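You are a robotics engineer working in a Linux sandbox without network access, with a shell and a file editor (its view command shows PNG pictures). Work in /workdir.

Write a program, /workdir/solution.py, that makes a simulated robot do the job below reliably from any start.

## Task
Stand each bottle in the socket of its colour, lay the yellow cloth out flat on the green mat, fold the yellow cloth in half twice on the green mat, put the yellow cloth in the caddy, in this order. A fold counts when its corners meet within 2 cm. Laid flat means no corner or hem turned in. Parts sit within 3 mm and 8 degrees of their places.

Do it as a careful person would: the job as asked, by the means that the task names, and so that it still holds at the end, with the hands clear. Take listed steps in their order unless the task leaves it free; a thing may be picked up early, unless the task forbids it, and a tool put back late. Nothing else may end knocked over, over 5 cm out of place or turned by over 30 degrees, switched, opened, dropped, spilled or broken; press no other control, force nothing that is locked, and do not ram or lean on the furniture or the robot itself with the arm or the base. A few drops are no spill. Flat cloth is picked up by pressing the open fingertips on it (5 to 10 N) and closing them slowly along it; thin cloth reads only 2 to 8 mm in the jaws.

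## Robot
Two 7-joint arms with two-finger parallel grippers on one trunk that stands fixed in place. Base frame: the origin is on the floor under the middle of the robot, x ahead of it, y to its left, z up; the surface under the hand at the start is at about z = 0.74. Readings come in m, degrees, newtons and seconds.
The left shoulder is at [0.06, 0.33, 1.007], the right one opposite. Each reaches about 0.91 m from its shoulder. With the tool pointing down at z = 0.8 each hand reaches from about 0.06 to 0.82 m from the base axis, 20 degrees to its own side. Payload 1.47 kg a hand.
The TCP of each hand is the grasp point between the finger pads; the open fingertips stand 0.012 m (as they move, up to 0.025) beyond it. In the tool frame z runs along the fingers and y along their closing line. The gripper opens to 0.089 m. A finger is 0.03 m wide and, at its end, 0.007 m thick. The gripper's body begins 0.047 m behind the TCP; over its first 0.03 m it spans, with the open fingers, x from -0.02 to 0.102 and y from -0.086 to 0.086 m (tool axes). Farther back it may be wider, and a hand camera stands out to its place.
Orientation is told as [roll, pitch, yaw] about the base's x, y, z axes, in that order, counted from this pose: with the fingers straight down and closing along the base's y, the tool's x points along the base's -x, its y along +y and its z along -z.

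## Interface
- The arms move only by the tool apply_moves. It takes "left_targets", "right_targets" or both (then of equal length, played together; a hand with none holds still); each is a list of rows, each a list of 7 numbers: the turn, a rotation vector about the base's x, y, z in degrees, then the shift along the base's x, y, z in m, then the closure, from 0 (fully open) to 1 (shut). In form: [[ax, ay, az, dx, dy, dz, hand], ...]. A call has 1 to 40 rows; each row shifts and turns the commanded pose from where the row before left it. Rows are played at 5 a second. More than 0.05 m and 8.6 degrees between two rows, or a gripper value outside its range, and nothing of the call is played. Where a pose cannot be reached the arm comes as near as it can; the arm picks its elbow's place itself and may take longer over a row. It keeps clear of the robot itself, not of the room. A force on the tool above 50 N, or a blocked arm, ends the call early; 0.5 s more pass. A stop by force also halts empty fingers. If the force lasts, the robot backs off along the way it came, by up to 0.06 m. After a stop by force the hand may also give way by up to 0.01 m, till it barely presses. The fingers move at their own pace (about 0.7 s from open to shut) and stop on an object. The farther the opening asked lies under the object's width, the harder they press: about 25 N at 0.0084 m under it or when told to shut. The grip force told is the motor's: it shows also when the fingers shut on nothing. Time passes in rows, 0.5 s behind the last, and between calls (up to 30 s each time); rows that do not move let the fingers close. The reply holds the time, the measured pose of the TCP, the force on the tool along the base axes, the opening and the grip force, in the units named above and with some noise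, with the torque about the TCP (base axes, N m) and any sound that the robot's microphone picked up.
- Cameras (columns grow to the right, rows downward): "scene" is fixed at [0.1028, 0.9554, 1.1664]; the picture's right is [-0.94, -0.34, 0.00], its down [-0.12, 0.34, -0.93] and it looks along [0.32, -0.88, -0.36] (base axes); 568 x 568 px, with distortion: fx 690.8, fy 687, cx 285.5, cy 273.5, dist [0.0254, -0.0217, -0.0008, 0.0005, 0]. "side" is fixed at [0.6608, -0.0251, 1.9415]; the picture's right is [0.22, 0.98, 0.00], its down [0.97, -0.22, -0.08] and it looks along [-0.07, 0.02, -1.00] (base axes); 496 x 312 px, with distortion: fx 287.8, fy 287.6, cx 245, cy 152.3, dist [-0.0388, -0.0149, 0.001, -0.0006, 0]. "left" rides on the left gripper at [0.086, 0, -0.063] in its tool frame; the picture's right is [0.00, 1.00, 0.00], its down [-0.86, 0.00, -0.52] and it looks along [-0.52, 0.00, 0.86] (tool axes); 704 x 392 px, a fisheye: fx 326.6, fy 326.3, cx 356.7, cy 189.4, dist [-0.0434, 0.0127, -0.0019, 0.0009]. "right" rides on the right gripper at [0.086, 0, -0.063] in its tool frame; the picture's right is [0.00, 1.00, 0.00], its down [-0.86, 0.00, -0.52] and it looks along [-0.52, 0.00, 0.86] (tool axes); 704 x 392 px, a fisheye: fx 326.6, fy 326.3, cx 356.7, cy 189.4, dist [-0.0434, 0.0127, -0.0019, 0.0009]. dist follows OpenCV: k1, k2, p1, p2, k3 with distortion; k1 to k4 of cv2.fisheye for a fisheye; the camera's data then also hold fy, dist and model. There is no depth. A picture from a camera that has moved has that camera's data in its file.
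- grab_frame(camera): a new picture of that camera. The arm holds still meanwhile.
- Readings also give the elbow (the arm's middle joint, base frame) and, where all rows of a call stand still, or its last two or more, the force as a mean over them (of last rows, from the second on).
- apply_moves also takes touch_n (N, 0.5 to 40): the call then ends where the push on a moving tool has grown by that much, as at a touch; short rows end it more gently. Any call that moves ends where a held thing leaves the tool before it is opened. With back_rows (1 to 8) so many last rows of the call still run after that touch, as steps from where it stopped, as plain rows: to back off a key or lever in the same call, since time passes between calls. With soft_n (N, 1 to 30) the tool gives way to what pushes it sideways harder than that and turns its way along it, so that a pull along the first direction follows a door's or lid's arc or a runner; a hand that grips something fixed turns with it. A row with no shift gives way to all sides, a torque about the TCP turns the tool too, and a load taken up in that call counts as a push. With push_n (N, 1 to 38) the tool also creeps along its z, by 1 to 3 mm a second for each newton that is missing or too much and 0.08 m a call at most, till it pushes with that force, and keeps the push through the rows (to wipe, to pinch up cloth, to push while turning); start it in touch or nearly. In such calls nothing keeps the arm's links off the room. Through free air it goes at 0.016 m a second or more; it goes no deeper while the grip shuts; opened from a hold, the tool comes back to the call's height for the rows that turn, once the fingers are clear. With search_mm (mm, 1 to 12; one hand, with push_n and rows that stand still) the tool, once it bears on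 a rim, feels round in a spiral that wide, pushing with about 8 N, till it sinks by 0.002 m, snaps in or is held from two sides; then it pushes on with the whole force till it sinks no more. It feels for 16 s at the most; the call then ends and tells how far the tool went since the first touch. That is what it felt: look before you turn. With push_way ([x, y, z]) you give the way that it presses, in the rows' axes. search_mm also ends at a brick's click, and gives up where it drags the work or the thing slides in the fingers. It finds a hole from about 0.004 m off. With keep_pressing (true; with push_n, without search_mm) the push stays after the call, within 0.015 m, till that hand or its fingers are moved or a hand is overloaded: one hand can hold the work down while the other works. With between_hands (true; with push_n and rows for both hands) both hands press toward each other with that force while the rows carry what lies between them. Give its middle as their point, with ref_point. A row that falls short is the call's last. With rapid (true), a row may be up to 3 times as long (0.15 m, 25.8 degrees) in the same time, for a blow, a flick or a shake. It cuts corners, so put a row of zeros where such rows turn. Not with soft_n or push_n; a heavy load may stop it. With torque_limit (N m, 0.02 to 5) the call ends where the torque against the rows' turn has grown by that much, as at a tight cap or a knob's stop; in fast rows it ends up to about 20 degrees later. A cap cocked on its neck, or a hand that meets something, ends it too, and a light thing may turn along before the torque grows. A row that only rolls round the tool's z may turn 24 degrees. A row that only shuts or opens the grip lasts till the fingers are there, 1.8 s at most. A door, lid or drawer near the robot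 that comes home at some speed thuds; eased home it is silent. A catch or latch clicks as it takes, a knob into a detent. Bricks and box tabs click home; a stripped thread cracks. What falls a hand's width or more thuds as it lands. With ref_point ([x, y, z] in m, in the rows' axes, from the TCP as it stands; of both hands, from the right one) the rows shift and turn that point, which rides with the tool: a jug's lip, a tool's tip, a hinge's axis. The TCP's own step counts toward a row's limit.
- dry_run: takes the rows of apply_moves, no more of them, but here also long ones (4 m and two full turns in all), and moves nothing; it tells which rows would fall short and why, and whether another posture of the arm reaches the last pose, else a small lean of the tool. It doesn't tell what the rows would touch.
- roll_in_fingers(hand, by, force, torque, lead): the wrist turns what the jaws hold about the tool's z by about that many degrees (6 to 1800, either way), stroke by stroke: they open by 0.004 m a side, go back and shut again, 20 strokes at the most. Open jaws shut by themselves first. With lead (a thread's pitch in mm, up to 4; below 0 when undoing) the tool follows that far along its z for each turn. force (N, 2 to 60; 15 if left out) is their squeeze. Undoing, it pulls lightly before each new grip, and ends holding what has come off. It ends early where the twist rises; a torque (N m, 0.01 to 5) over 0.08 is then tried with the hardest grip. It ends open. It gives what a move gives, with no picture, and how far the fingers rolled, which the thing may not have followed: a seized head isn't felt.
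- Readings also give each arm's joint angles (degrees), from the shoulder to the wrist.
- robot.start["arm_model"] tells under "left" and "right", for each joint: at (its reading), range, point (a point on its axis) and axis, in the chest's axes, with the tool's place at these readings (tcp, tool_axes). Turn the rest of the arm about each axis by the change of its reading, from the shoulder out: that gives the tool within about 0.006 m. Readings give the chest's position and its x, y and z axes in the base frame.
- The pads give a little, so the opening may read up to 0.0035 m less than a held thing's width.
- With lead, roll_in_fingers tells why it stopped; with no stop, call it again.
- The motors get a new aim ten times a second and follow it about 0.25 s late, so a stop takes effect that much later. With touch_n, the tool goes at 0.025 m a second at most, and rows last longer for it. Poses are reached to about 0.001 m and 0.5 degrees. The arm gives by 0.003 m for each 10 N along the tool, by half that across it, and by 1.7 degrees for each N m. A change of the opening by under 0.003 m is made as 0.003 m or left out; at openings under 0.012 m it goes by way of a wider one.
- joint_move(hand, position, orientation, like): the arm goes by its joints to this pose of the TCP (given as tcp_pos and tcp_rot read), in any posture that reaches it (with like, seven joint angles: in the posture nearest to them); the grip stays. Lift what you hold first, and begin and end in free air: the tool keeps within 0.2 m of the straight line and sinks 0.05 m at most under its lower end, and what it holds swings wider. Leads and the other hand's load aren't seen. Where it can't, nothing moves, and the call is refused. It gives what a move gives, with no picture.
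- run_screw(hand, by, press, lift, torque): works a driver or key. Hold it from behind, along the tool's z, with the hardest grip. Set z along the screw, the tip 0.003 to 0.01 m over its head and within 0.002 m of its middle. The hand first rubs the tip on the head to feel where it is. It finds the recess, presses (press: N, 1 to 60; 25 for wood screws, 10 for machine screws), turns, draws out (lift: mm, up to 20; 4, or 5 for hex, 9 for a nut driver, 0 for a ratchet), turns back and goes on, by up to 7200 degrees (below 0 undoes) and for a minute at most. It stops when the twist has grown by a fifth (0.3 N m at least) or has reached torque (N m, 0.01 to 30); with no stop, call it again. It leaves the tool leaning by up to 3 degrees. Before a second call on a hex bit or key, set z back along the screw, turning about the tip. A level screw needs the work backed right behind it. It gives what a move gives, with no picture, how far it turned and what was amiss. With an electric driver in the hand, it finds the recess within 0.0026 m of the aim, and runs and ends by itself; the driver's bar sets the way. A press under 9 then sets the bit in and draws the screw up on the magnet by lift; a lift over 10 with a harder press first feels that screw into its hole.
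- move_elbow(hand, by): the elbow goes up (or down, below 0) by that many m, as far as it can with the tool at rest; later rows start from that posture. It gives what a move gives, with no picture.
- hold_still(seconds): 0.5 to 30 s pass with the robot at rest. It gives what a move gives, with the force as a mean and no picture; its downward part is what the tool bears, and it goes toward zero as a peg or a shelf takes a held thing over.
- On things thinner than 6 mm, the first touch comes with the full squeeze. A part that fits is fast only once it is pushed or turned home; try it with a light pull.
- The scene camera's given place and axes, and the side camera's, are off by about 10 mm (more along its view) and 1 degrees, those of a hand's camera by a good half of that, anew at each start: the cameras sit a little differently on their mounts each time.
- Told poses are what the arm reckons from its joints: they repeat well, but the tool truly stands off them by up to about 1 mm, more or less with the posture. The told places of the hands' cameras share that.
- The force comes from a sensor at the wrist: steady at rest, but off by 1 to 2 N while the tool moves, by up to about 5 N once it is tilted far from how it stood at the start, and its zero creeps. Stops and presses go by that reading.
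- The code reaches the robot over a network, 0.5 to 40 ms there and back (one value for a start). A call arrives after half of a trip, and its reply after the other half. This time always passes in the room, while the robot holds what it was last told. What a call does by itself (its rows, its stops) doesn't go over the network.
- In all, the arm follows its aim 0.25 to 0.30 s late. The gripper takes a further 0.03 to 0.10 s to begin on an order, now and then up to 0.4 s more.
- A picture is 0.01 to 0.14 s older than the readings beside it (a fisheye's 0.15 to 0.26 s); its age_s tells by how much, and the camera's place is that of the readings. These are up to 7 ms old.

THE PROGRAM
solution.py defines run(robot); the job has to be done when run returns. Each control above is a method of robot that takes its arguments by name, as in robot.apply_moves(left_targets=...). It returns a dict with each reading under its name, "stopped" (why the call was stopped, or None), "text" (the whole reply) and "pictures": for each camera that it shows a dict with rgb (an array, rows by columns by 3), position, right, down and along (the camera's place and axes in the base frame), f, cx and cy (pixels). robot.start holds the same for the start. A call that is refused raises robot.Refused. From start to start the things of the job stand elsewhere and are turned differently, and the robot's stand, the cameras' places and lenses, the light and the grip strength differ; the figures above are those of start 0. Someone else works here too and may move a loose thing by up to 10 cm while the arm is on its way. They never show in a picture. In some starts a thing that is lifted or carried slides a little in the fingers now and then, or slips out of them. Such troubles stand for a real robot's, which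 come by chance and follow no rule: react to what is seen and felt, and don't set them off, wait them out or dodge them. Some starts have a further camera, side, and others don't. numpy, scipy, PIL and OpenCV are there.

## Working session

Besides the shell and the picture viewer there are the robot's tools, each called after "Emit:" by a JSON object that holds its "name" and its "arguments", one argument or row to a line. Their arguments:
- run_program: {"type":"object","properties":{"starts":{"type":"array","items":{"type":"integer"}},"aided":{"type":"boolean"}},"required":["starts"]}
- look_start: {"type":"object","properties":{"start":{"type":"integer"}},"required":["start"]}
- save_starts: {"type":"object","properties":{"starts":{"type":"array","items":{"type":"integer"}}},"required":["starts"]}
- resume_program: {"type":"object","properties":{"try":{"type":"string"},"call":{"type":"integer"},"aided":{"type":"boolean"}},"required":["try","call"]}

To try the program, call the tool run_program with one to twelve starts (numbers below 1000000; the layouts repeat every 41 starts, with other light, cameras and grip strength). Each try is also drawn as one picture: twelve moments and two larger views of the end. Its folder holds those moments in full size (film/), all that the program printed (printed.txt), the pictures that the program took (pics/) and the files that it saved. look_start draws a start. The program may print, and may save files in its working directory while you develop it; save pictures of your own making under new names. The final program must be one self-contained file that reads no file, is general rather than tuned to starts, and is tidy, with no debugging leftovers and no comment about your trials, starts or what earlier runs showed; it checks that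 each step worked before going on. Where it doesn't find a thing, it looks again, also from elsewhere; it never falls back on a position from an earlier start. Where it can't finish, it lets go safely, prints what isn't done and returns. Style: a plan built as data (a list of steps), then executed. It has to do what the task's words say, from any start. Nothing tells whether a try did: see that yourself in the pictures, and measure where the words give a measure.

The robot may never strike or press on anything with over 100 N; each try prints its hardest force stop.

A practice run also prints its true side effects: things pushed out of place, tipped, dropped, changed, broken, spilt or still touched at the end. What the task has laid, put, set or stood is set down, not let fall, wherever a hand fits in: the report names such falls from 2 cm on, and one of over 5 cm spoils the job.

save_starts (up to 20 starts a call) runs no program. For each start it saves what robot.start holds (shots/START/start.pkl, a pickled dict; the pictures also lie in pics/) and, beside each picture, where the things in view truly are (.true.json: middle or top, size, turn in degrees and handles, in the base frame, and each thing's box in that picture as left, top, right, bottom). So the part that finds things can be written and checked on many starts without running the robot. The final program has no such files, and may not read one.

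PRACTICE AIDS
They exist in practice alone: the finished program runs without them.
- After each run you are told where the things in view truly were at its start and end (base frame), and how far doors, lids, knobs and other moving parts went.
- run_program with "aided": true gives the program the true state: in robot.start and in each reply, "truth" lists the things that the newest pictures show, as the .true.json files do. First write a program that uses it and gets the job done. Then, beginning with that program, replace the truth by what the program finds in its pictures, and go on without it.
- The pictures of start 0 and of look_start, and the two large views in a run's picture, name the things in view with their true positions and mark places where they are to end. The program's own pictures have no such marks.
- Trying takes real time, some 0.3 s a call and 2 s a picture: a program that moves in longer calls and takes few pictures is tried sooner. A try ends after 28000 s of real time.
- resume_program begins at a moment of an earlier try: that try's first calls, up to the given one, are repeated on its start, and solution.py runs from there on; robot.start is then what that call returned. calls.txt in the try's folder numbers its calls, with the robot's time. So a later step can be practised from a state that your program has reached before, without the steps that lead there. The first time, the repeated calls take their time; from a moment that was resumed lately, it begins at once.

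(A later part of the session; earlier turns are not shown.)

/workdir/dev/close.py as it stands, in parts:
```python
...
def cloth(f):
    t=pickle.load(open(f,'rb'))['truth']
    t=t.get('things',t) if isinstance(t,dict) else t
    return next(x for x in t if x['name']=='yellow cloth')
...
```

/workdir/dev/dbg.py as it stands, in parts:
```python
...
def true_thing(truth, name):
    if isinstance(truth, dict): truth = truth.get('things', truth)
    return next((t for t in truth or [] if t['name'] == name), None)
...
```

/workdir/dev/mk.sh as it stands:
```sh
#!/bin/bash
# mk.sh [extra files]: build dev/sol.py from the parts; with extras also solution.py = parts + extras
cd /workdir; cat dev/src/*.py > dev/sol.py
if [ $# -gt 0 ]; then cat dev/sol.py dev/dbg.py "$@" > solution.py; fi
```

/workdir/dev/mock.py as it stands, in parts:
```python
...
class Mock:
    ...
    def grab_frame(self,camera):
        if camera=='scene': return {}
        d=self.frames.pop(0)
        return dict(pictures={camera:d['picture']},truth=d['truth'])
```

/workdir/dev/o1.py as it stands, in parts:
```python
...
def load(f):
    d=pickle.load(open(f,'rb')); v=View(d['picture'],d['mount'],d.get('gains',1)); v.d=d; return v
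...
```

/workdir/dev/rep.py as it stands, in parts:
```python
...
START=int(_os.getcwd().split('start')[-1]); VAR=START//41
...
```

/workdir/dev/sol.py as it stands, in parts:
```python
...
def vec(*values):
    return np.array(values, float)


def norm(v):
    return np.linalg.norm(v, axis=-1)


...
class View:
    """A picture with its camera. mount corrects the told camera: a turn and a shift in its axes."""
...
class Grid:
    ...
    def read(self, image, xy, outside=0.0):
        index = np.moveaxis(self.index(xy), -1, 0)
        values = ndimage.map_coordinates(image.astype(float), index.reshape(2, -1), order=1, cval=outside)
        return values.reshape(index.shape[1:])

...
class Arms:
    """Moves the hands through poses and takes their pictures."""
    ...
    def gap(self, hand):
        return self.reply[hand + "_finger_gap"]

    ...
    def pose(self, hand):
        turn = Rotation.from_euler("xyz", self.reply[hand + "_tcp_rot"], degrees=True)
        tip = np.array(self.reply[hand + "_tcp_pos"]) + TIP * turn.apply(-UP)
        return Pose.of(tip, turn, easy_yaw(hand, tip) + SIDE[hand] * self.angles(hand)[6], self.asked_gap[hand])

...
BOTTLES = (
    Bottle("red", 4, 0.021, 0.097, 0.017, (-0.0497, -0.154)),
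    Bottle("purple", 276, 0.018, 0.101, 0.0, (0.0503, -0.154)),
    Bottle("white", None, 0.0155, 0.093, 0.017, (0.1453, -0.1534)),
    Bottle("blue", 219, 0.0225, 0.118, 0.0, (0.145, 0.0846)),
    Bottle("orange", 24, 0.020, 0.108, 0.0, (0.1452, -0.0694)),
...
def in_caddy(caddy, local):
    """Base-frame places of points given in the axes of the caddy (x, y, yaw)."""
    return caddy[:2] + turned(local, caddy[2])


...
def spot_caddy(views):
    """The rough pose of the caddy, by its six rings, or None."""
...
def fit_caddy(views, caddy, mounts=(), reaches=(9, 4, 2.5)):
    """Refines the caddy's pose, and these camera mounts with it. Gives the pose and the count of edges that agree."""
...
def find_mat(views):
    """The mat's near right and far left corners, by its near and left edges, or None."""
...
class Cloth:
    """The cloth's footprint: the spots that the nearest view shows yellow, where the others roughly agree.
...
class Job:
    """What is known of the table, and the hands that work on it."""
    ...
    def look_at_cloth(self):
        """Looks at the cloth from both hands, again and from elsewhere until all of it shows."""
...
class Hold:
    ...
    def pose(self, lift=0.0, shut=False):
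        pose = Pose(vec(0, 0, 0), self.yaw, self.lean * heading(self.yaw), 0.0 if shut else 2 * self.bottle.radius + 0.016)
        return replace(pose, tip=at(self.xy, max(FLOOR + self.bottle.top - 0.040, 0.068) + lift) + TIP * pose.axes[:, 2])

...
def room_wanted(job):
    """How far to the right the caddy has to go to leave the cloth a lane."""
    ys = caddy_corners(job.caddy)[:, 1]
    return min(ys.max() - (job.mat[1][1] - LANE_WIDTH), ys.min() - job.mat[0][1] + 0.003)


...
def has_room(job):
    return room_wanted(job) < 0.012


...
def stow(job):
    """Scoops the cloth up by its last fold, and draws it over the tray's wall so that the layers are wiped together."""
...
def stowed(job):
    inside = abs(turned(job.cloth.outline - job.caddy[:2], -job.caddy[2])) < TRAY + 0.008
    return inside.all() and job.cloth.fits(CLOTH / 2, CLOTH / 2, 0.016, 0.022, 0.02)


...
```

View /workdir/dev/m1.png

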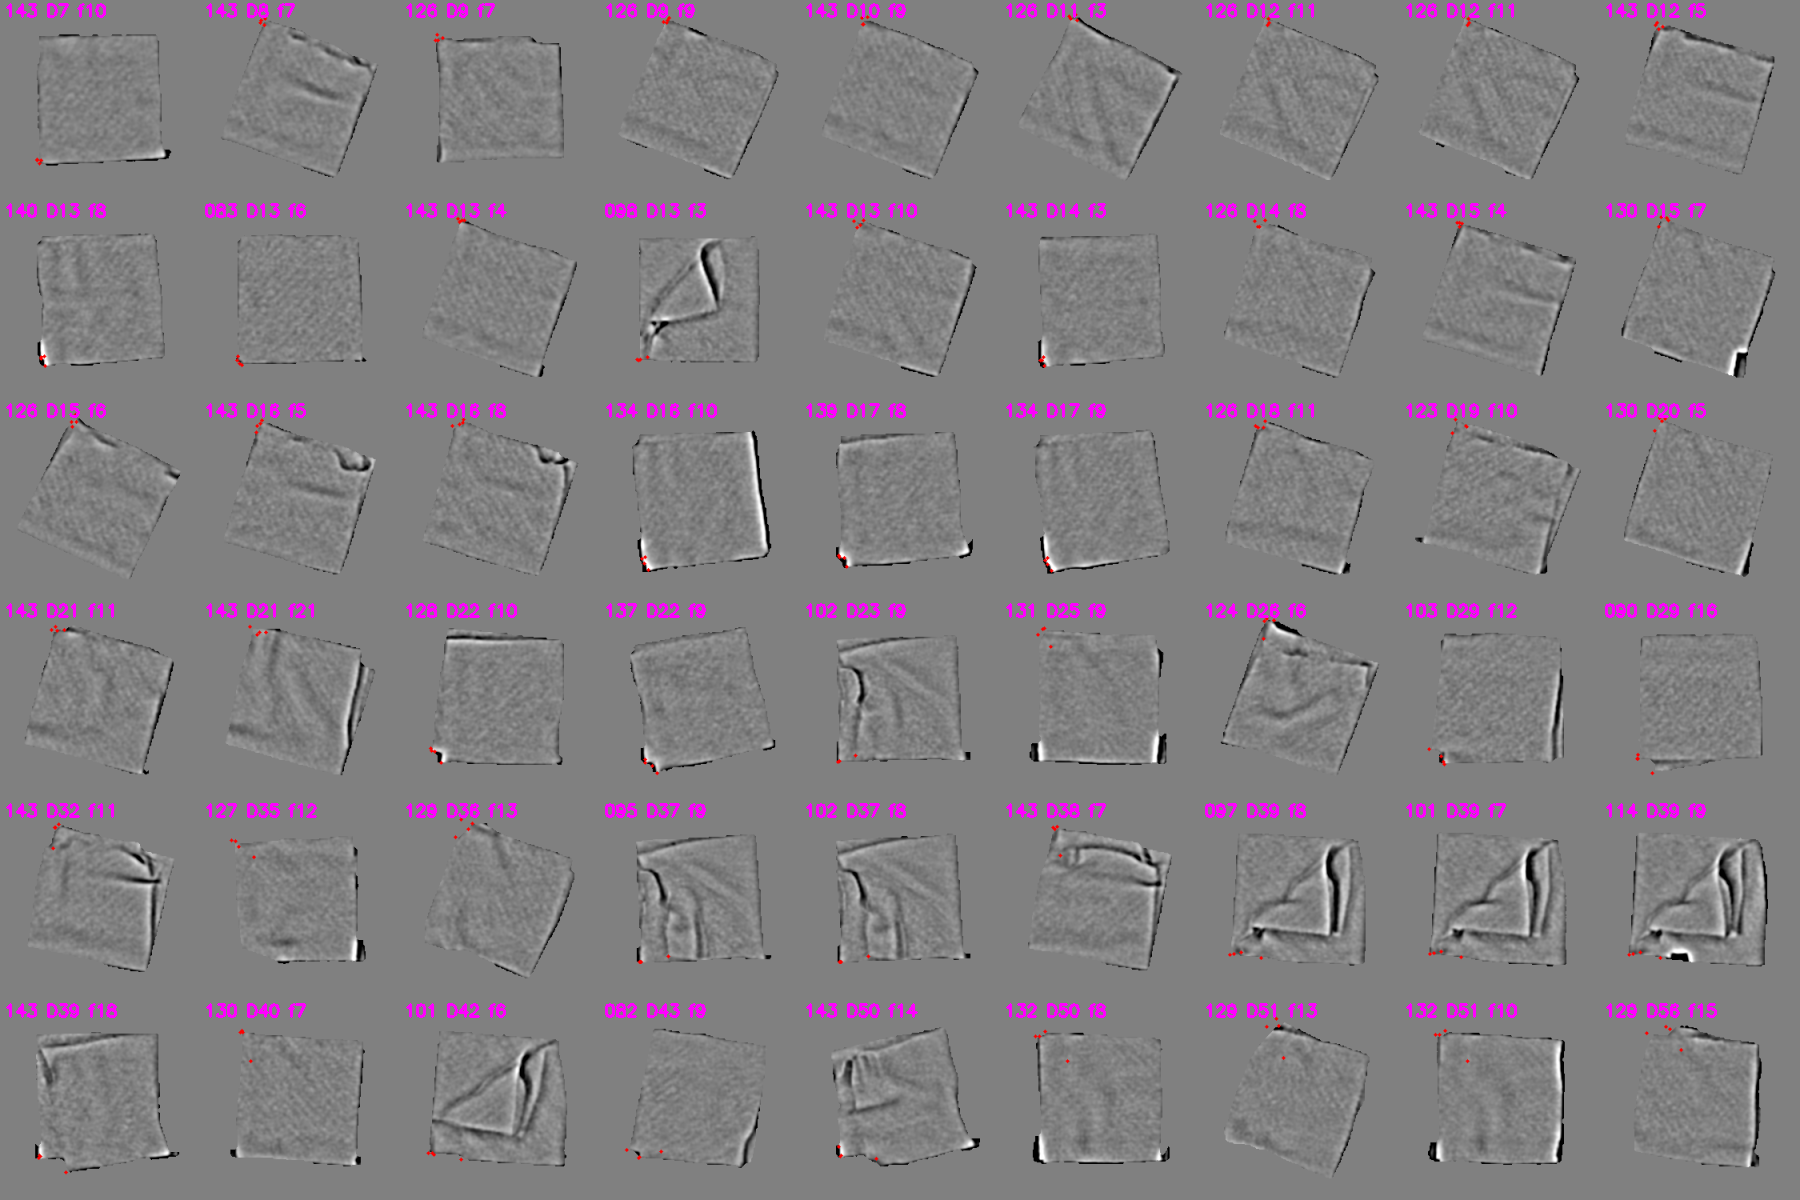

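```bash
cd /workdir/dev; cat > q11.py <<'E'
import pickle,numpy as np,cv2
from sol import *
R=pickle.load(open('/tmp/quart.pkl','rb'))
for r in sorted(R,key=lambda r:r['D']):
    m=ndimage.binary_erosion(r['mask'],iterations=3); inner=ndimage.binary_erosion(r['mask'],iterations=14); o=[]
    for im in r['ims']:
        v=np.log(im[...,0].astype(np.float32)+4); w=m.astype(np.float32)
        G=lambda s:cv2.GaussianBlur(v*w,(0,0),s)/(cv2.GaussianBlur(w,(0,0),s)+1e-6)
        o.append((G(5)-G(1.3))*inner)
    a=np.mean(o,0)
    print('%s D%d f%d L%d c%d/%d/%d'%(r['f'].split('/')[-2][:3],1000*r['D'],1000*r['flaw'],1000*r['sides'][3],(a>0.03).sum(),(a>0.045).sum(),(a>0.06).sum()),end=' | ')
E
python3 q11.py; cat > rs.py <<'E'
def bottles_stand(job): return True
def revived(robot, prefix='143'):
    """a Job as the run had it at this moment"""
    import glob
    run='%s_start%d'%(prefix,START); job=Job(robot); job.arms.truth=None; t=robot.start['time_s']
    ds=[d for d in (_pickle.load(open(f,'rb')) for f in sorted(glob.glob('/workdir/runs/%s/v*.pkl'%run))) if d['t']<=t+0.5]
    for d in ds: job.arms.mount[d['hand']][:]=d['mount']; job.arms.gains[d['hand']]=d['gains']
    V=lambda ds:[View(d['picture'],job.arms.mount[d['hand']],d['gains']) for d in ds]
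    views=V(ds[:8]); job.caddy=fit_caddy(views,spot_caddy(views[:2]))[0]; job.mat=find_mat(views[:2])
    if not has_room(job): job.home=job.caddy; job.caddy=job.caddy-vec(0,room_wanted(job),0)
    job.bottles={b:in_caddy(job.caddy,b.socket) for b in BOTTLES}
    pairs=[ds[k-1:k+1] for k in range(20,len(ds)) if ds[k-1]['hand']=='left' and ds[k]['hand']=='right' and ds[k]['t']-ds[k-1]['t']<1]
    job.jersey=max((Cloth(V(p),job.mat).jersey for p in pairs[:4]),key=len)
    job.cloth=Cloth(V(pairs[-1]),job.mat); job.aim=job.cloth.middle
    return job
def corners_now(job,cam='scene'):
    r=job.arms.robot.grab_frame(camera=cam); c=true_thing(r.get('truth'),'yellow cloth')
    return None if not c else np.array(c['own_corners'])
def snap(job,tag,hand='left'):
    k=corners_now(job); p=job.arms.pose(hand)
    if k is not None: print('# ',tag,'g%.1f'%(job.arms.gap(hand)*1000),*[','.join('%d'%round(1000*x) for x in c-p.tip) for c in k],'D%d'%(1000*norm(k[:,None]-k).max()))
_sg=Arms.set_gap
def _sgap(self,hands,gap,rest=0):
    _sg(self,hands,gap,rest)
    if gap==0: print('# shut %.1f'%(1000*self.gap(hands[0])))
Arms.set_gap=_sgap
def run(robot):
    try: go(robot)
    except Trouble as e: print('# TROUBLE',e, open('log.txt').read().split('\n')[-2][-150:])
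E
cat > e1.py <<'E'
_carry=carry
def carry(job,st,**o):
    for k,s in enumerate(st):
        _carry(job,[s],**{**o,'rest':o.get('rest',0)*(k==len(st)-1)}); snap(job,'c%d'%k)
def go(robot):
    job=revived(robot,'126' if START<144 else '143'); snap(job,'first')
    stow(job); LAST[0]='stow'; job.look_at_cloth(); print('# stowed',stowed(job))
E
./mk.sh dev/rep.py dev/rs.py dev/e1.py
```

```text
143 D7 f10 L167 c0/0/0 | 143 D8 f7 L165 c292/32/1 | 126 D9 f7 L162 c0/0/0 | 126 D9 f9 L163 c1/0/0 | 143 D10 f9 L163 c1/0/0 | 126 D11 f3 L159 c4/0/0 | 126 D11 f10 L167 c173/50/38 | 126 D12 f11 L166 c0/0/0 | 126 D12 f11 L166 c0/0/0 | 143 D12 f5 L159 c14/0/0 | 140 D13 f8 L168 c6/0/0 | 083 D13 f6 L167 c0/0/0 | 143 D13 f4 L161 c0/0/0 | 098 D13 f3 L160 c1289/854/630 | 143 D13 f10 L162 c2/0/0 | 143 D14 f3 L168 c0/0/0 | 126 D14 f8 L161 c0/0/0 | 143 D15 f4 L161 c8/0/0 | 130 D15 f7 L164 c37/35/33 | 126 D15 f6 L160 c57/22/5 | 143 D16 f5 L159 c408/201/134 | 143 D16 f8 L165 c195/151/116 | 134 D16 f10 L175 c0/0/0 | 139 D17 f8 L171 c0/0/0 | 134 D17 f9 L178 c0/0/0 | 126 D18 f11 L161 c19/0/0 | 123 D19 f60 L173 c2330/2085/1852 | 123 D19 f10 L173 c141/52/3 | 130 D20 f5 L167 c0/0/0 | 143 D21 f11 L161 c32/0/0 | 143 D21 f21 L168 c510/292/236 | 128 D22 f10 L174 c21/4/0 | 137 D22 f9 L168 c17/0/0 | 102 D23 f9 L159 c515/301/241 | 131 D25 f9 L169 c0/0/0 | 124 D26 f71 L178 c2578/2298/2042 | 124 D26 f6 L166 c389/129/54 | 103 D29 f12 L173 c119/94/70 | 090 D29 f16 L175 c20/6/0 | 143 D32 f11 L165 c838/578/443 | 143 D34 f14 L188 c194/60/0 | 123 D34 f76 L167 c410/401/390 | 127 D35 f12 L164 c175/50/7 | 129 D36 f13 L164 c30/0/0 | 095 D37 f9 L159 c776/399/236 | 102 D37 f8 L158 c763/390/233 | 143 D38 f7 L162 c885/575/355 | 124 D39 f68 L180 c928/830/739 | 097 D39 f8 L175 c2143/1375/1036 | 101 D39 f7 L177 c2398/1415/973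 | 114 D39 f9 L175 c2331/1455/982 | 143 D39 f18 L174 c444/240/65 | 130 D40 f7 L161 c5/0/0 | 101 D42 f6 L179 c2019/983/538 | 082 D43 f9 L169 c30/22/13 | 081 D49 f18 L181 c1202/799/530 | 143 D50 f14 L168 c687/386/170 | 132 D50 f8 L169 c43/0/0 | 129 D51 f13 L163 c12/0/0 | 132 D51 f10 L166 c60/0/0 | 104 D54 f12 L171 c0/0/0 | 129 D56 f15 L165 c2/0/0 | 
```

Emit:
{"name": "resume_program", "arguments": {
  "try": "143_start148",
  "call": 278,
  "aided": true
}}

```text
start 148: the program ran to its end; ended at 600 s after 41 calls; force stops 0; side effects: none; picture: runs/144_start148/film.png
truly, at the start (base frame, m): bike wash bottle middle [0.368, -0.117, 0.803], turned -110.0 degrees; wet lube bottle middle [0.36, -0.039, 0.799], turned -97.0 degrees; chain cleaner bottle middle [0.37, 0.035, 0.798], turned -84.0 degrees; dry lube bottle middle [0.472, 0.037, 0.799], turned -70.0 degrees; frame polish bottle middle [0.465, -0.035, 0.794], turned -70.0 degrees; tyre sealant bottle middle [0.474, -0.115, 0.801], turned -70.0 degrees; yellow cloth middle [0.536, 0.301, 0.763], its own corners [[0.57, 0.178, 0.741], [0.564, 0.311, 0.741], [0.433, 0.429, 0.741], [0.601, 0.29, 0.745]], 26% lying open; green mat top [0.56, 0.125, 0.74], turned -90.0 degrees; caddy top [0.425, -0.041, 0.744], turned -90.0 degrees; folded red jersey middle [0.455, -0.375, 0.771], turned -89.0 degrees; folded red jersey middle [0.465, -0.37, 0.75], turned -91.0 degrees; care caddy middle [0.46, -0.075, 0.755], turned -90.0 degrees
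truly, at the end (base frame, m): bike wash bottle middle [0.569, 0.044, 0.803], turned -110.0 degrees; wet lube bottle middle [0.57, -0.032, 0.799], turned -97.0 degrees; chain cleaner bottle middle [0.57, -0.11, 0.798], turned -84.0 degrees; dry lube bottle middle [0.57, -0.194, 0.799], turned -70.0 degrees; frame polish bottle middle [0.476, -0.195, 0.794], turned -70.0 degrees; tyre sealant bottle middle [0.374, -0.194, 0.801], turned -70.0 degrees; yellow cloth middle [0.416, -0.025, 0.748], its own corners [[0.332, 0.043, 0.755], [0.343, 0.048, 0.751], [0.339, 0.047, 0.746], [0.342, 0.045, 0.745]], 27% lying open; green mat top [0.56, 0.125, 0.74], turned -90.0 degrees; caddy top [0.425, -0.041, 0.744], turned -90.0 degrees; folded red jersey middle [0.455, -0.375, 0.771], turned -89.0 degrees; care caddy middle [0.46, -0.075, 0.755], turned -90.0 degrees; folded red jersey middle [0.465, -0.37, 0.75], turned -91.0 degrees
#  first g12.0 115,-116,-307 113,-124,-313 113,-121,-319 111,-118,-319 D13
# shut 4.4
#  c0 g3.9 120,24,-49 117,16,-54 117,19,-60 116,22,-60 D12
#  c1 g3.9 34,58,-143 33,50,-146 30,52,-148 -5,54,-145 D39
#  c2 g3.9 27,59,-144 23,52,-150 6,53,-149 -13,51,-142 D40
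#  c3 g3.9 39,54,-143 35,47,-149 11,51,-149 -8,51,-142 D47
#  c4 g3.6 -69,2,-143 -57,3,-150 -56,-17,-148 -50,-36,-139 D42
#  c5 g3.6 -68,14,-144 -55,13,-151 -55,-11,-150 -49,-28,-141 D46
#  c0 g3.6 -72,28,-136 -60,33,-142 -63,29,-143 -47,5,-142 D34
#  c1 g3.6 -72,87,-111 -60,85,-122 -63,74,-124 -59,67,-121 D25
#  c2 g3.6 -73,104,-66 -62,109,-67 -65,108,-74 -63,105,-75 D13
#  c3 g3.6 -75,130,-25 -64,135,-28 -67,134,-33 -65,131,-34 D13
#  c4 g3.6 -73,136,0 -62,142,-3 -65,141,-8 -63,139,-9 D13
# look 4 stow A0.28 box 151 159 166 173 f9 s4 |0.27 z 15 11 6 5 D14 -6,-5 3,3 0,1 3,0 t599
# stowed True
```

```bash
cd /workdir/dev; wc -l src/*.py; cat src/70_plan.py; cat src/60_fold.py
```

```text
  506 src/10_core.py
  223 src/20_caddy.py
  164 src/25_cloth.py
  113 src/30_job.py
  153 src/40_bottles.py
   74 src/45_room.py
  268 src/50_spread.py
  262 src/60_fold.py
   86 src/70_plan.py
 1849 total


# ---------------------------------------------------------------- the plan

@dataclass(frozen=True)
class Step:
    name: str
    do: Callable                            # one try at it
    done: Callable                          # whether it has worked, by what was last seen
    tries: int


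PLAN = (
    Step("stand each bottle in its socket", stand_bottle, bottles_stand, 20),
    Step("make room for the cloth", make_room, has_room, 5),
    Step("lay the cloth out flat", flatten, lies_flat, 20),
    Step("pull the cloth square", pull_square, lies_square, 10),
    Step("fold the cloth in half", fold_first, folded_once, 6),
    Step("turn the folded strip", turn_strip, lies_lengthwise, 10),
    Step("fold the cloth in half again", fold_second, quartered, 8),
    Step("even out the corners", even_out, folded_twice, 6),
    Step("put the cloth in the caddy", stow, stowed, 6),
    Step("put the caddy back in its place", put_caddy_back, caddy_is_back, 5),
)


def let_go_safely(job, failures):
    """Sets down what the hands hold and takes them up."""
    arms = job.arms
    last = next((h for h in HANDS if arms.holds(h)), "left")
    for hand in (OTHER[last], last):
        pose = arms.pose(hand)
        with suppress(*failures):
            if hand == last and arms.holds(hand):
                if arms.gap(hand) > 0.018:
                    arms.go({hand: replace(pose, tip=at(pose.tip, RIM))}, step=0.005, touch_n=4)
                elif pose.tip[2] > TABLE + 0.04:
                    job.rest(OTHER[hand])
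                    drape(job, hand)
        with suppress(*failures):
            if arms.asked_gap[hand] == 0:
                arms.set_gap([hand], min(arms.gap(hand) + 0.02, OPEN), rest=1)
            job.rise(hand)


def look_over(job, failures):
    """Looks for what is not known, and at the cloth once the bottles stand. Tells whether all was found."""
    for _ in range(4):
        try:
            if len(job.bottles) < len(BOTTLES):
                survey(job)
            if bottles_stand(job):
                job.look_at_cloth()
            return True
        except failures as trouble:
            print(f"Looking again: {trouble}")
            let_go_safely(job, failures)
    return False


def next_step(job, index):
    """Goes on past the steps that have worked, or back to one whose result is gone."""
    if not bottles_stand(job):
        return 0
    while index < len(PLAN) and PLAN[index].done(job):
        index += 1
    while 0 < index < len(PLAN) and not PLAN[index - 1].done(job):
        index -= 1
    return index


def run(robot):
    job, failures = Job(robot), (Trouble, robot.Refused)
    index, tries = 0, Counter()
    while look_over(job, failures):
        index = next_step(job, index)
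        if index == len(PLAN) or tries[index] == PLAN[index].tries:
            break
        tries[index] += 1
        try:
            PLAN[index].do(job)
        except failures as trouble:
            print(f"Trouble at '{PLAN[index].name}': {trouble}")
            let_go_safely(job, failures)
    for step in PLAN[index:]:
        print(f"Not done: {step.name}")


# ---------------------------------------------------------------- folding the cloth

# The ways of the fingertips that pull two hanging halves over the front edge onto the mat: x from it, height, lean.
FIRST_LAY = ((-0.05, 0.16, 0), (-0.05, 0.06, 0), (0.01, 0.04, 20), (0.07, 0.025, 35), (0.195, 0.016, 40))
FLAPS = (0.034, 0.037, 0.032)               # how much of the strip's end stands up between the fingers, try by try
FOLD_PINCH = 0.05                           # the opening that rucks up the folded edge
INSET = 0.015                               # from the strip's sides to the fingers' middles
STRIP_AXIS = -17.0                          # so turned, the strip's corners are within both hands' reach
PRESSING = dict(push_n=7.5, push_way=[0, 0, -1])


def midline(cloth):
    """The middles of the right and the left side of the cloth's box."""
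    box = cloth.box()
    middles = (box + np.roll(box, 1, axis=0)) / 2
    right = np.argmin(middles[:, 1])
    return middles[right], middles[right - 2]


def leave_fold(job, hands, gap, back):
    """Opens with the lower finger staying where it is, and draws the fingers out from the fold."""
    arms, ways = job.arms, {}
    job.folded = True
    for hand in hands:
        pose = arms.pose(hand)
        rising = pose.axes[:, 1] * np.sign(pose.axes[2, 1])
        ways[hand] = pose.shifted(rising * gap / 2, gap=gap)
    arms.play({h: [[0, 0, 0, *(p.tip - arms.pose(h).tip) / 2, gap]] * 2 for h, p in ways.items()})
    arms.go({h: [reachable(h, p.shifted(vec(*-back * unit(p.lean), rise))) for rise in (0.005, 0.08)]
             for h, p in ways.items()}, step=0.03)


def fold_first(job):
    """Lifts the cloth by both ends of its midline and pulls the two halves onto the mat together."""
    arms, near, points = job.arms, job.mat[0][0], obstacles(job)
    right, left = midline(job.cloth)
    way = unit(left - right)
    pinch(job, {"left": pinch_pose("left", left - 0.025 * way, bearing(way), 0.05, points),
                "right": pinch_pose("right", right + 0.025 * way, bearing(way) - 180, 0.05, points)})
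    span = norm(arms.pose("left").tip[:2] - arms.pose("right").tip[:2]) - 0.002
    yaws = {h: 90.0 * SIDE[h] for h in HANDS}
    carry(job, [between_hands(yaws, *(left + right) / 2, span, 0.16)], step=0.025)
    job.aim = vec(near + 0.12, lane(job))
    carry(job, [between_hands(yaws, near + x, lane(job), span, height, lean=lean) for x, height, lean in FIRST_LAY], step=0.025)
    leave_fold(job, HANDS, 0.024, 0.035)


class Strip:
    """The once folded cloth, and the hands' poses along its two sides."""

    def __init__(self, box):
        sides = box - np.roll(box, 1, axis=0)
        self.axis = (bearing(max(sides, key=norm)) + 60) % 180 - 60
        self.way, self.middle, self.box = heading(self.axis), box.mean(axis=0), box
        self.side = across(self.way)
        near_left, near_right, far_right, far_left = np.roll(box, -np.argmax(box @ (self.side - self.way)), axis=0)
        self.near, self.far = {"left": near_left, "right": near_right}, {"left": far_left, "right": far_right}

    def length(self, hand):
        return norm(self.far[hand] - self.near[hand])

    def pose(self, hand, along, height=0.0, inward=0.0, roll=2.0):
        """The shut hand that far along its side, its fingers leaning inward by roll."""
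        toward_middle = -SIDE[hand] * self.side
        xy = self.near[hand] + along * unit(self.far[hand] - self.near[hand]) + (INSET + inward) * toward_middle
        return Pose(at(xy, height), self.axis + 270 * SIDE[hand], roll * toward_middle, 0.0)

    def gathering(self, hand, along, gap, pitch, **changes):
        """The hand's way from that opening to shut, with its far finger staying that far along its side."""
        shut = self.pose(hand, along, **changes)
        return [shut.shifted(np.append(-g / 2 * self.way, 0), gap=g, lean=shut.lean + pitch * self.way) for g in closing(gap)]

    def room(self, job):
        """By how much it is on the mat, clear of other things and within reach; at its far end the hands may lean."""
        near = {hand: self.gathering(hand, FLAPS[0], FOLD_PINCH, 0)[0] for hand in HANDS}
        far = self.pose("right", self.length("right") - FLAPS[0])
        beyond = abs(turned(job.jersey - self.middle, -self.axis)) - (CLOTH / 2, CLOTH / 4)
        past_trunk = near["right"].tip @ (0.5, -0.5, 0) + 0.017
        return min(*(slack(hand, pose) - 0.002 for hand, pose in near.items()), (slack("right", far) + 0.09) / 2, past_trunk,
                   *(clearance(reachable("right", pose), bottle_points(job.bottles)) - 0.012 for pose in (near["right"], far)),
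                   (self.box - job.mat[0]).min() - 0.002, (job.mat[1] - self.box).min() - 0.002,
                   beyond.max(axis=1).min(initial=1) - 0.008)


def best_strip(job):
    """Where the strip would have the most room, lying lengthwise."""
    box = vec(job.mat[0][0], job.mat[1][1]) + turned(CLOTH / 4 * vec((-2, 1), (-2, -1), (2, -1), (2, 1)), STRIP_AXIS)
    strips = (Strip(box + (x, -y)) for x in np.arange(0.18, 0.24, 0.005) for y in np.arange(0.14, 0.25, 0.01))
    return max(strips, key=lambda strip: strip.room(job))


def turn_strip(job):
    """Presses the open hand on the folded strip and turns it lengthwise, with its open side to the left."""
    strip, goal = Strip(job.cloth.box()), best_strip(job)
    swing, job.aim = 1.03 * (strip.axis - STRIP_AXIS), goal.middle
    start = Pose(at(strip.middle, -0.012), 180 + swing / 2, gap=OPEN)
    end = Pose(at(goal.middle, -0.012), 180 - swing / 2, gap=OPEN)
    job.rest("right")
    press(job, {"left": start}, 4, [{"left": end}])
    job.arms.follow({"left": [start, *between(start, end, rows_needed(start, end, 0.006, 4.5))]}, push_n=4, push_way=[0, 0, -1])


def lies_lengthwise(job):
    strip = Strip(job.cloth.box())
    return folded_once(job) and -23 < strip.axis < -10 and strip.room(job) > min(best_strip(job).room(job) - 0.012, 0)


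def closing(gap):
    return (*np.arange(gap, 0.011, -0.004), 0.0)


def grip_strip(job, strip, flap):
    """Takes both near corners by their faces: one hand pins a corner, the other peels the end up, and the first one shuts."""
    arms = job.arms
    pins = {hand: strip.gathering(hand, flap, flap + 0.016, 1.6) for hand in HANDS}
    ruck = strip.gathering("right", FOLD_PINCH + 0.004, FOLD_PINCH, 0.0, inward=-0.002, roll=0.0)
    peels = {"right": [{"right": strip.pose("right", flap + ahead, height, inward, 18)}
                       for ahead, height, inward in ((0.02, 0.03, 0.006), (0.045, 0.06, 0.028))],
             "left": [{"left": strip.pose("left", flap + ahead, height, inward, 300 * height)}
                      for ahead, height, inward in ((0.0, 0.03, 0.005), (0.035, 0.055, 0.028))]}

    def put_back(hand, path):
        carry(job, [peels[hand][0], {hand: path[-1].shifted(0.004 * UP)}], step=0.012)
        arms.follow({hand: path[::-1]}, **PRESSING)

    press(job, {"left": pins["left"][0], "right": ruck[0]}, 7.5, fold_stations(strip, flap))
    arms.follow({"right": ruck}, **PRESSING)
    carry(job, peels["right"], step=0.012, rest=1)
    arms.follow({"left": pins["left"]}, **PRESSING)
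    put_back("right", ruck)
    arms.go({"right": [ruck[0].shifted(0.02 * UP), pins["right"][0].shifted(0.02 * UP)]})
    touch_down(job, {"right": pins["right"][0]}, 7.5)
    carry(job, peels["left"], step=0.012, rest=2)
    if yellow_share(arms.look("left"), strip.near["left"] + 0.01 * (strip.way - strip.side), 0.012) < 0.3:
        arms.follow({"right": pins["right"]}, **PRESSING)
    if not arms.holds("right"):
        put_back("left", pins["left"])
        raise Trouble("the fingers did not get both layers")


def fold_stations(strip, flap):
    """The hands' way over the strip's middle to its far end; a little short and to the right, to be evened out."""
    stations = []
    for angle in (140, 115, 90, 60, 35, 15, 0):
        swing = heading(angle) * (0.48 + 0.5 / abs(heading(angle)).sum() if angle else 1)
        stations.append({h: strip.pose(h, strip.length(h) / 2 + swing[0] * (strip.length(h) / 2 - flap),
                                       0.007 + swing[1] * (strip.length(h) / 2 - flap), 0.003 * SIDE[h]) for h in HANDS})
    return stations


def fold_second(job):
    """Takes the strip by its near corners and lays them on the far ones."""
    arms, strip, flap = job.arms, Strip(job.cloth.box()), FLAPS[job.pinches % len(FLAPS)]
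    job.pinches, job.evened = job.pinches + 1, False
    grip_strip(job, strip, flap)
    job.aim = strip.middle + CLOTH / 4 * strip.way
    carry(job, fold_stations(strip, flap), step=0.015)
    gap = flap + 0.014
    arms.play({h: [[0, 0, 0, *(gap / 8 * strip.way), 0.001, gap]] * 4 for h in HANDS})
    arms.go({h: reachable(h, arms.pose(h).shifted(0.06 * UP)) for h in HANDS}, step=0.015)


def even_out(job):
    """On both sides of the loose corner, one finger pins the edge that stands out, and the other slides the upper layers up to it."""
    arms, box, job.evened = job.arms, job.cloth.box(), True
    k = np.argmax(box @ (1, 1))
    ways = sorted((unit(box[k] - box[k - 1]), unit(box[k] - box[k - 3])), key=lambda way: -way[0])
    job.rest("right")
    for out, aside in (ways, ways[::-1]):
        spot = box[k] - 0.025 * aside
        edge = max((job.cloth.outline - spot)[abs((job.cloth.outline - spot) @ aside) < 0.01] @ out)
        shut = Pose(at(spot + (edge - 0.008) * out, 0.003), bearing(out) % 180 + 90, -3 * out)
        path = [shut.shifted(np.append(-gap / 2 * out, 0), gap=gap) for gap in np.linspace(0.031, 0.013, 5)]
        press(job, {"left": path[0]}, 5)
        arms.follow({"left": path}, rest=1, push_n=5, push_way=[0, 0, -1])
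        arms.go({"left": arms.pose("left").shifted(0.04 * UP)}, step=0.01)


def folded_once(job):
    return on_mat(job) and job.cloth.fits(CLOTH / 2, CLOTH, 0.012, np.array([0.012, 0.012, 0.018, 0.018]), 0.012)


def folded_twice(job):
    beside_caddy = job.cloth.middle[1] > caddy_corners(job.caddy)[:, 1].max()
    return job.evened and on_mat(job) and beside_caddy and job.cloth.fits(CLOTH / 2, CLOTH / 2, 0.012, 0.018, 0.014)


def quartered(job):
    """Whether the cloth is folded twice, or near enough to be evened out."""
    return folded_twice(job) if job.evened else job.cloth.fits(CLOTH / 2, CLOTH / 2, 0.02, 0.03, 0.025)


# ---------------------------------------------------------------- into the caddy

SCOOPS = (0.007, 0.011, 0.016)              # how far the lower finger goes under the last fold, try by try
SCOOP_GAP = 0.04
FOUR_LAYERS = (0.003, 0.008)                # what the jaws read on them; more, and the fold's bend props them open
OFF_MIDDLE = 0.02                           # held that far toward its open side, the folded cloth hangs flat
# The way that draws the hanging cloth over a wall into the tray: how far past the wall, height, lean back.
TRAY_SWEEP = ((-0.06, 0.29, 0), (-0.06, 0.155, 0), (0.0, 0.145, 10), (0.06, 0.125, 25), (0.11, 0.08, 25), (0.148, 0.04, 12), (0.172, 0.012, 0))


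def scooping(job, depth):
    """The leaning hand's poses before the last fold, with the lower finger under it, and nearly shut on it."""
    box = job.cloth.box()
    middles = (box + np.roll(box, 1, axis=0)) / 2
    k = np.argmin(middles @ heading(STRIP_AXIS))
    way = unit(across(box[k] - box[k - 1]))
    edge = middles[k] + OFF_MIDDLE * across(way)
    for lean in (45, 40, 35, 30):
        rising = vec(*np.cos(np.radians(lean)) * way, np.sin(np.radians(lean)))
        poses = [Pose(at(edge + inside * way, height) + gap / 2 * rising, bearing(way) + 90, lean * way, gap)
                 for inside, height, gap in ((-0.012, 0.0, SCOOP_GAP), (depth, 0.0005, SCOOP_GAP), (depth, 0.0005, 0.016))]
        if all(slack("left", pose) > 0.002 and clearance(pose, obstacles(job)) > 0.004 for pose in poses):
            return poses
    raise Trouble("the hand can't get at the fold")


def tray_way(job):
    """The left hand's poses over the free wall of the tray that it reaches best."""
    def over(wall):
        back = turned(unit(wall), job.caddy[2])
        edge = in_caddy(job.caddy, wall) + OFF_MIDDLE * across(back)
        return [Pose(at(edge - past * back, height), wrap(bearing(back) + 90, 180), lean * back) for past, height, lean in TRAY_SWEEP]

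    return max(map(over, FREE_WALLS), key=lambda poses: min(*(slack("left", pose) for pose in poses), 0) + 0.1 * poses[0].tip[1])


def stow(job):
    """Scoops the cloth up by its last fold, and draws it over the tray's wall so that the layers are wiped together."""
    arms, depth = job.arms, SCOOPS[job.scoops % len(SCOOPS)]
    job.scoops += 1
    job.look_at_caddy("left")
    (before, under, shut), sweep = scooping(job, depth), tray_way(job)
    way = unit(shut.lean)
    lifting = [Pose(at(shut.tip[:2] + ahead * way, height), shut.yaw, lean * way)
               for ahead, height, lean in ((0.04, 0.06, 20), (0.10, 0.15, 5), (0.11, 0.19, 0), (0.11, 0.29, 0))]
    arms.travel({"left": above("left", before)})
    arms.tuck("left", [before, under, *(reachable("left", pose) for pose in lifting + sweep)])
    arms.go({"left": [before.shifted(0.03 * UP), before.shifted(0.01 * UP)]})
    arms.go({"left": before}, step=0.003, touch_n=2)
    raised = arms.pose("left").tip[2] - before.tip[2]
    for deeper in (0.0, 0.003, 0.006, 0.009):
        arms.go({"left": [pose.shifted(vec(*deeper * way, raised)) for pose in (under, shut)]}, step=0.005)
        arms.set_gap(["left"], 0.0)
        if arms.gap("left") < FOUR_LAYERS[1]:
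            break
    if not FOUR_LAYERS[0] < arms.gap("left") < FOUR_LAYERS[1]:
        leave_fold(job, ["left"], 0.03, 0.03)
        raise Trouble("the fingers did not get all layers")
    job.aim = job.caddy[:2]
    carry(job, [{"left": pose} for pose in lifting + sweep[:2]], step=0.02, rest=4)
    carry(job, [{"left": pose} for pose in sweep[2:]], step=0.015)
    arms.set_gap(["left"], 0.024, rest=2)
    arms.go({"left": above("left", arms.pose("left"))}, step=0.015)


def stowed(job):
    inside = abs(turned(job.cloth.outline - job.caddy[:2], -job.caddy[2])) < TRAY + 0.008
    return inside.all() and job.cloth.fits(CLOTH / 2, CLOTH / 2, 0.016, 0.022, 0.02)
```

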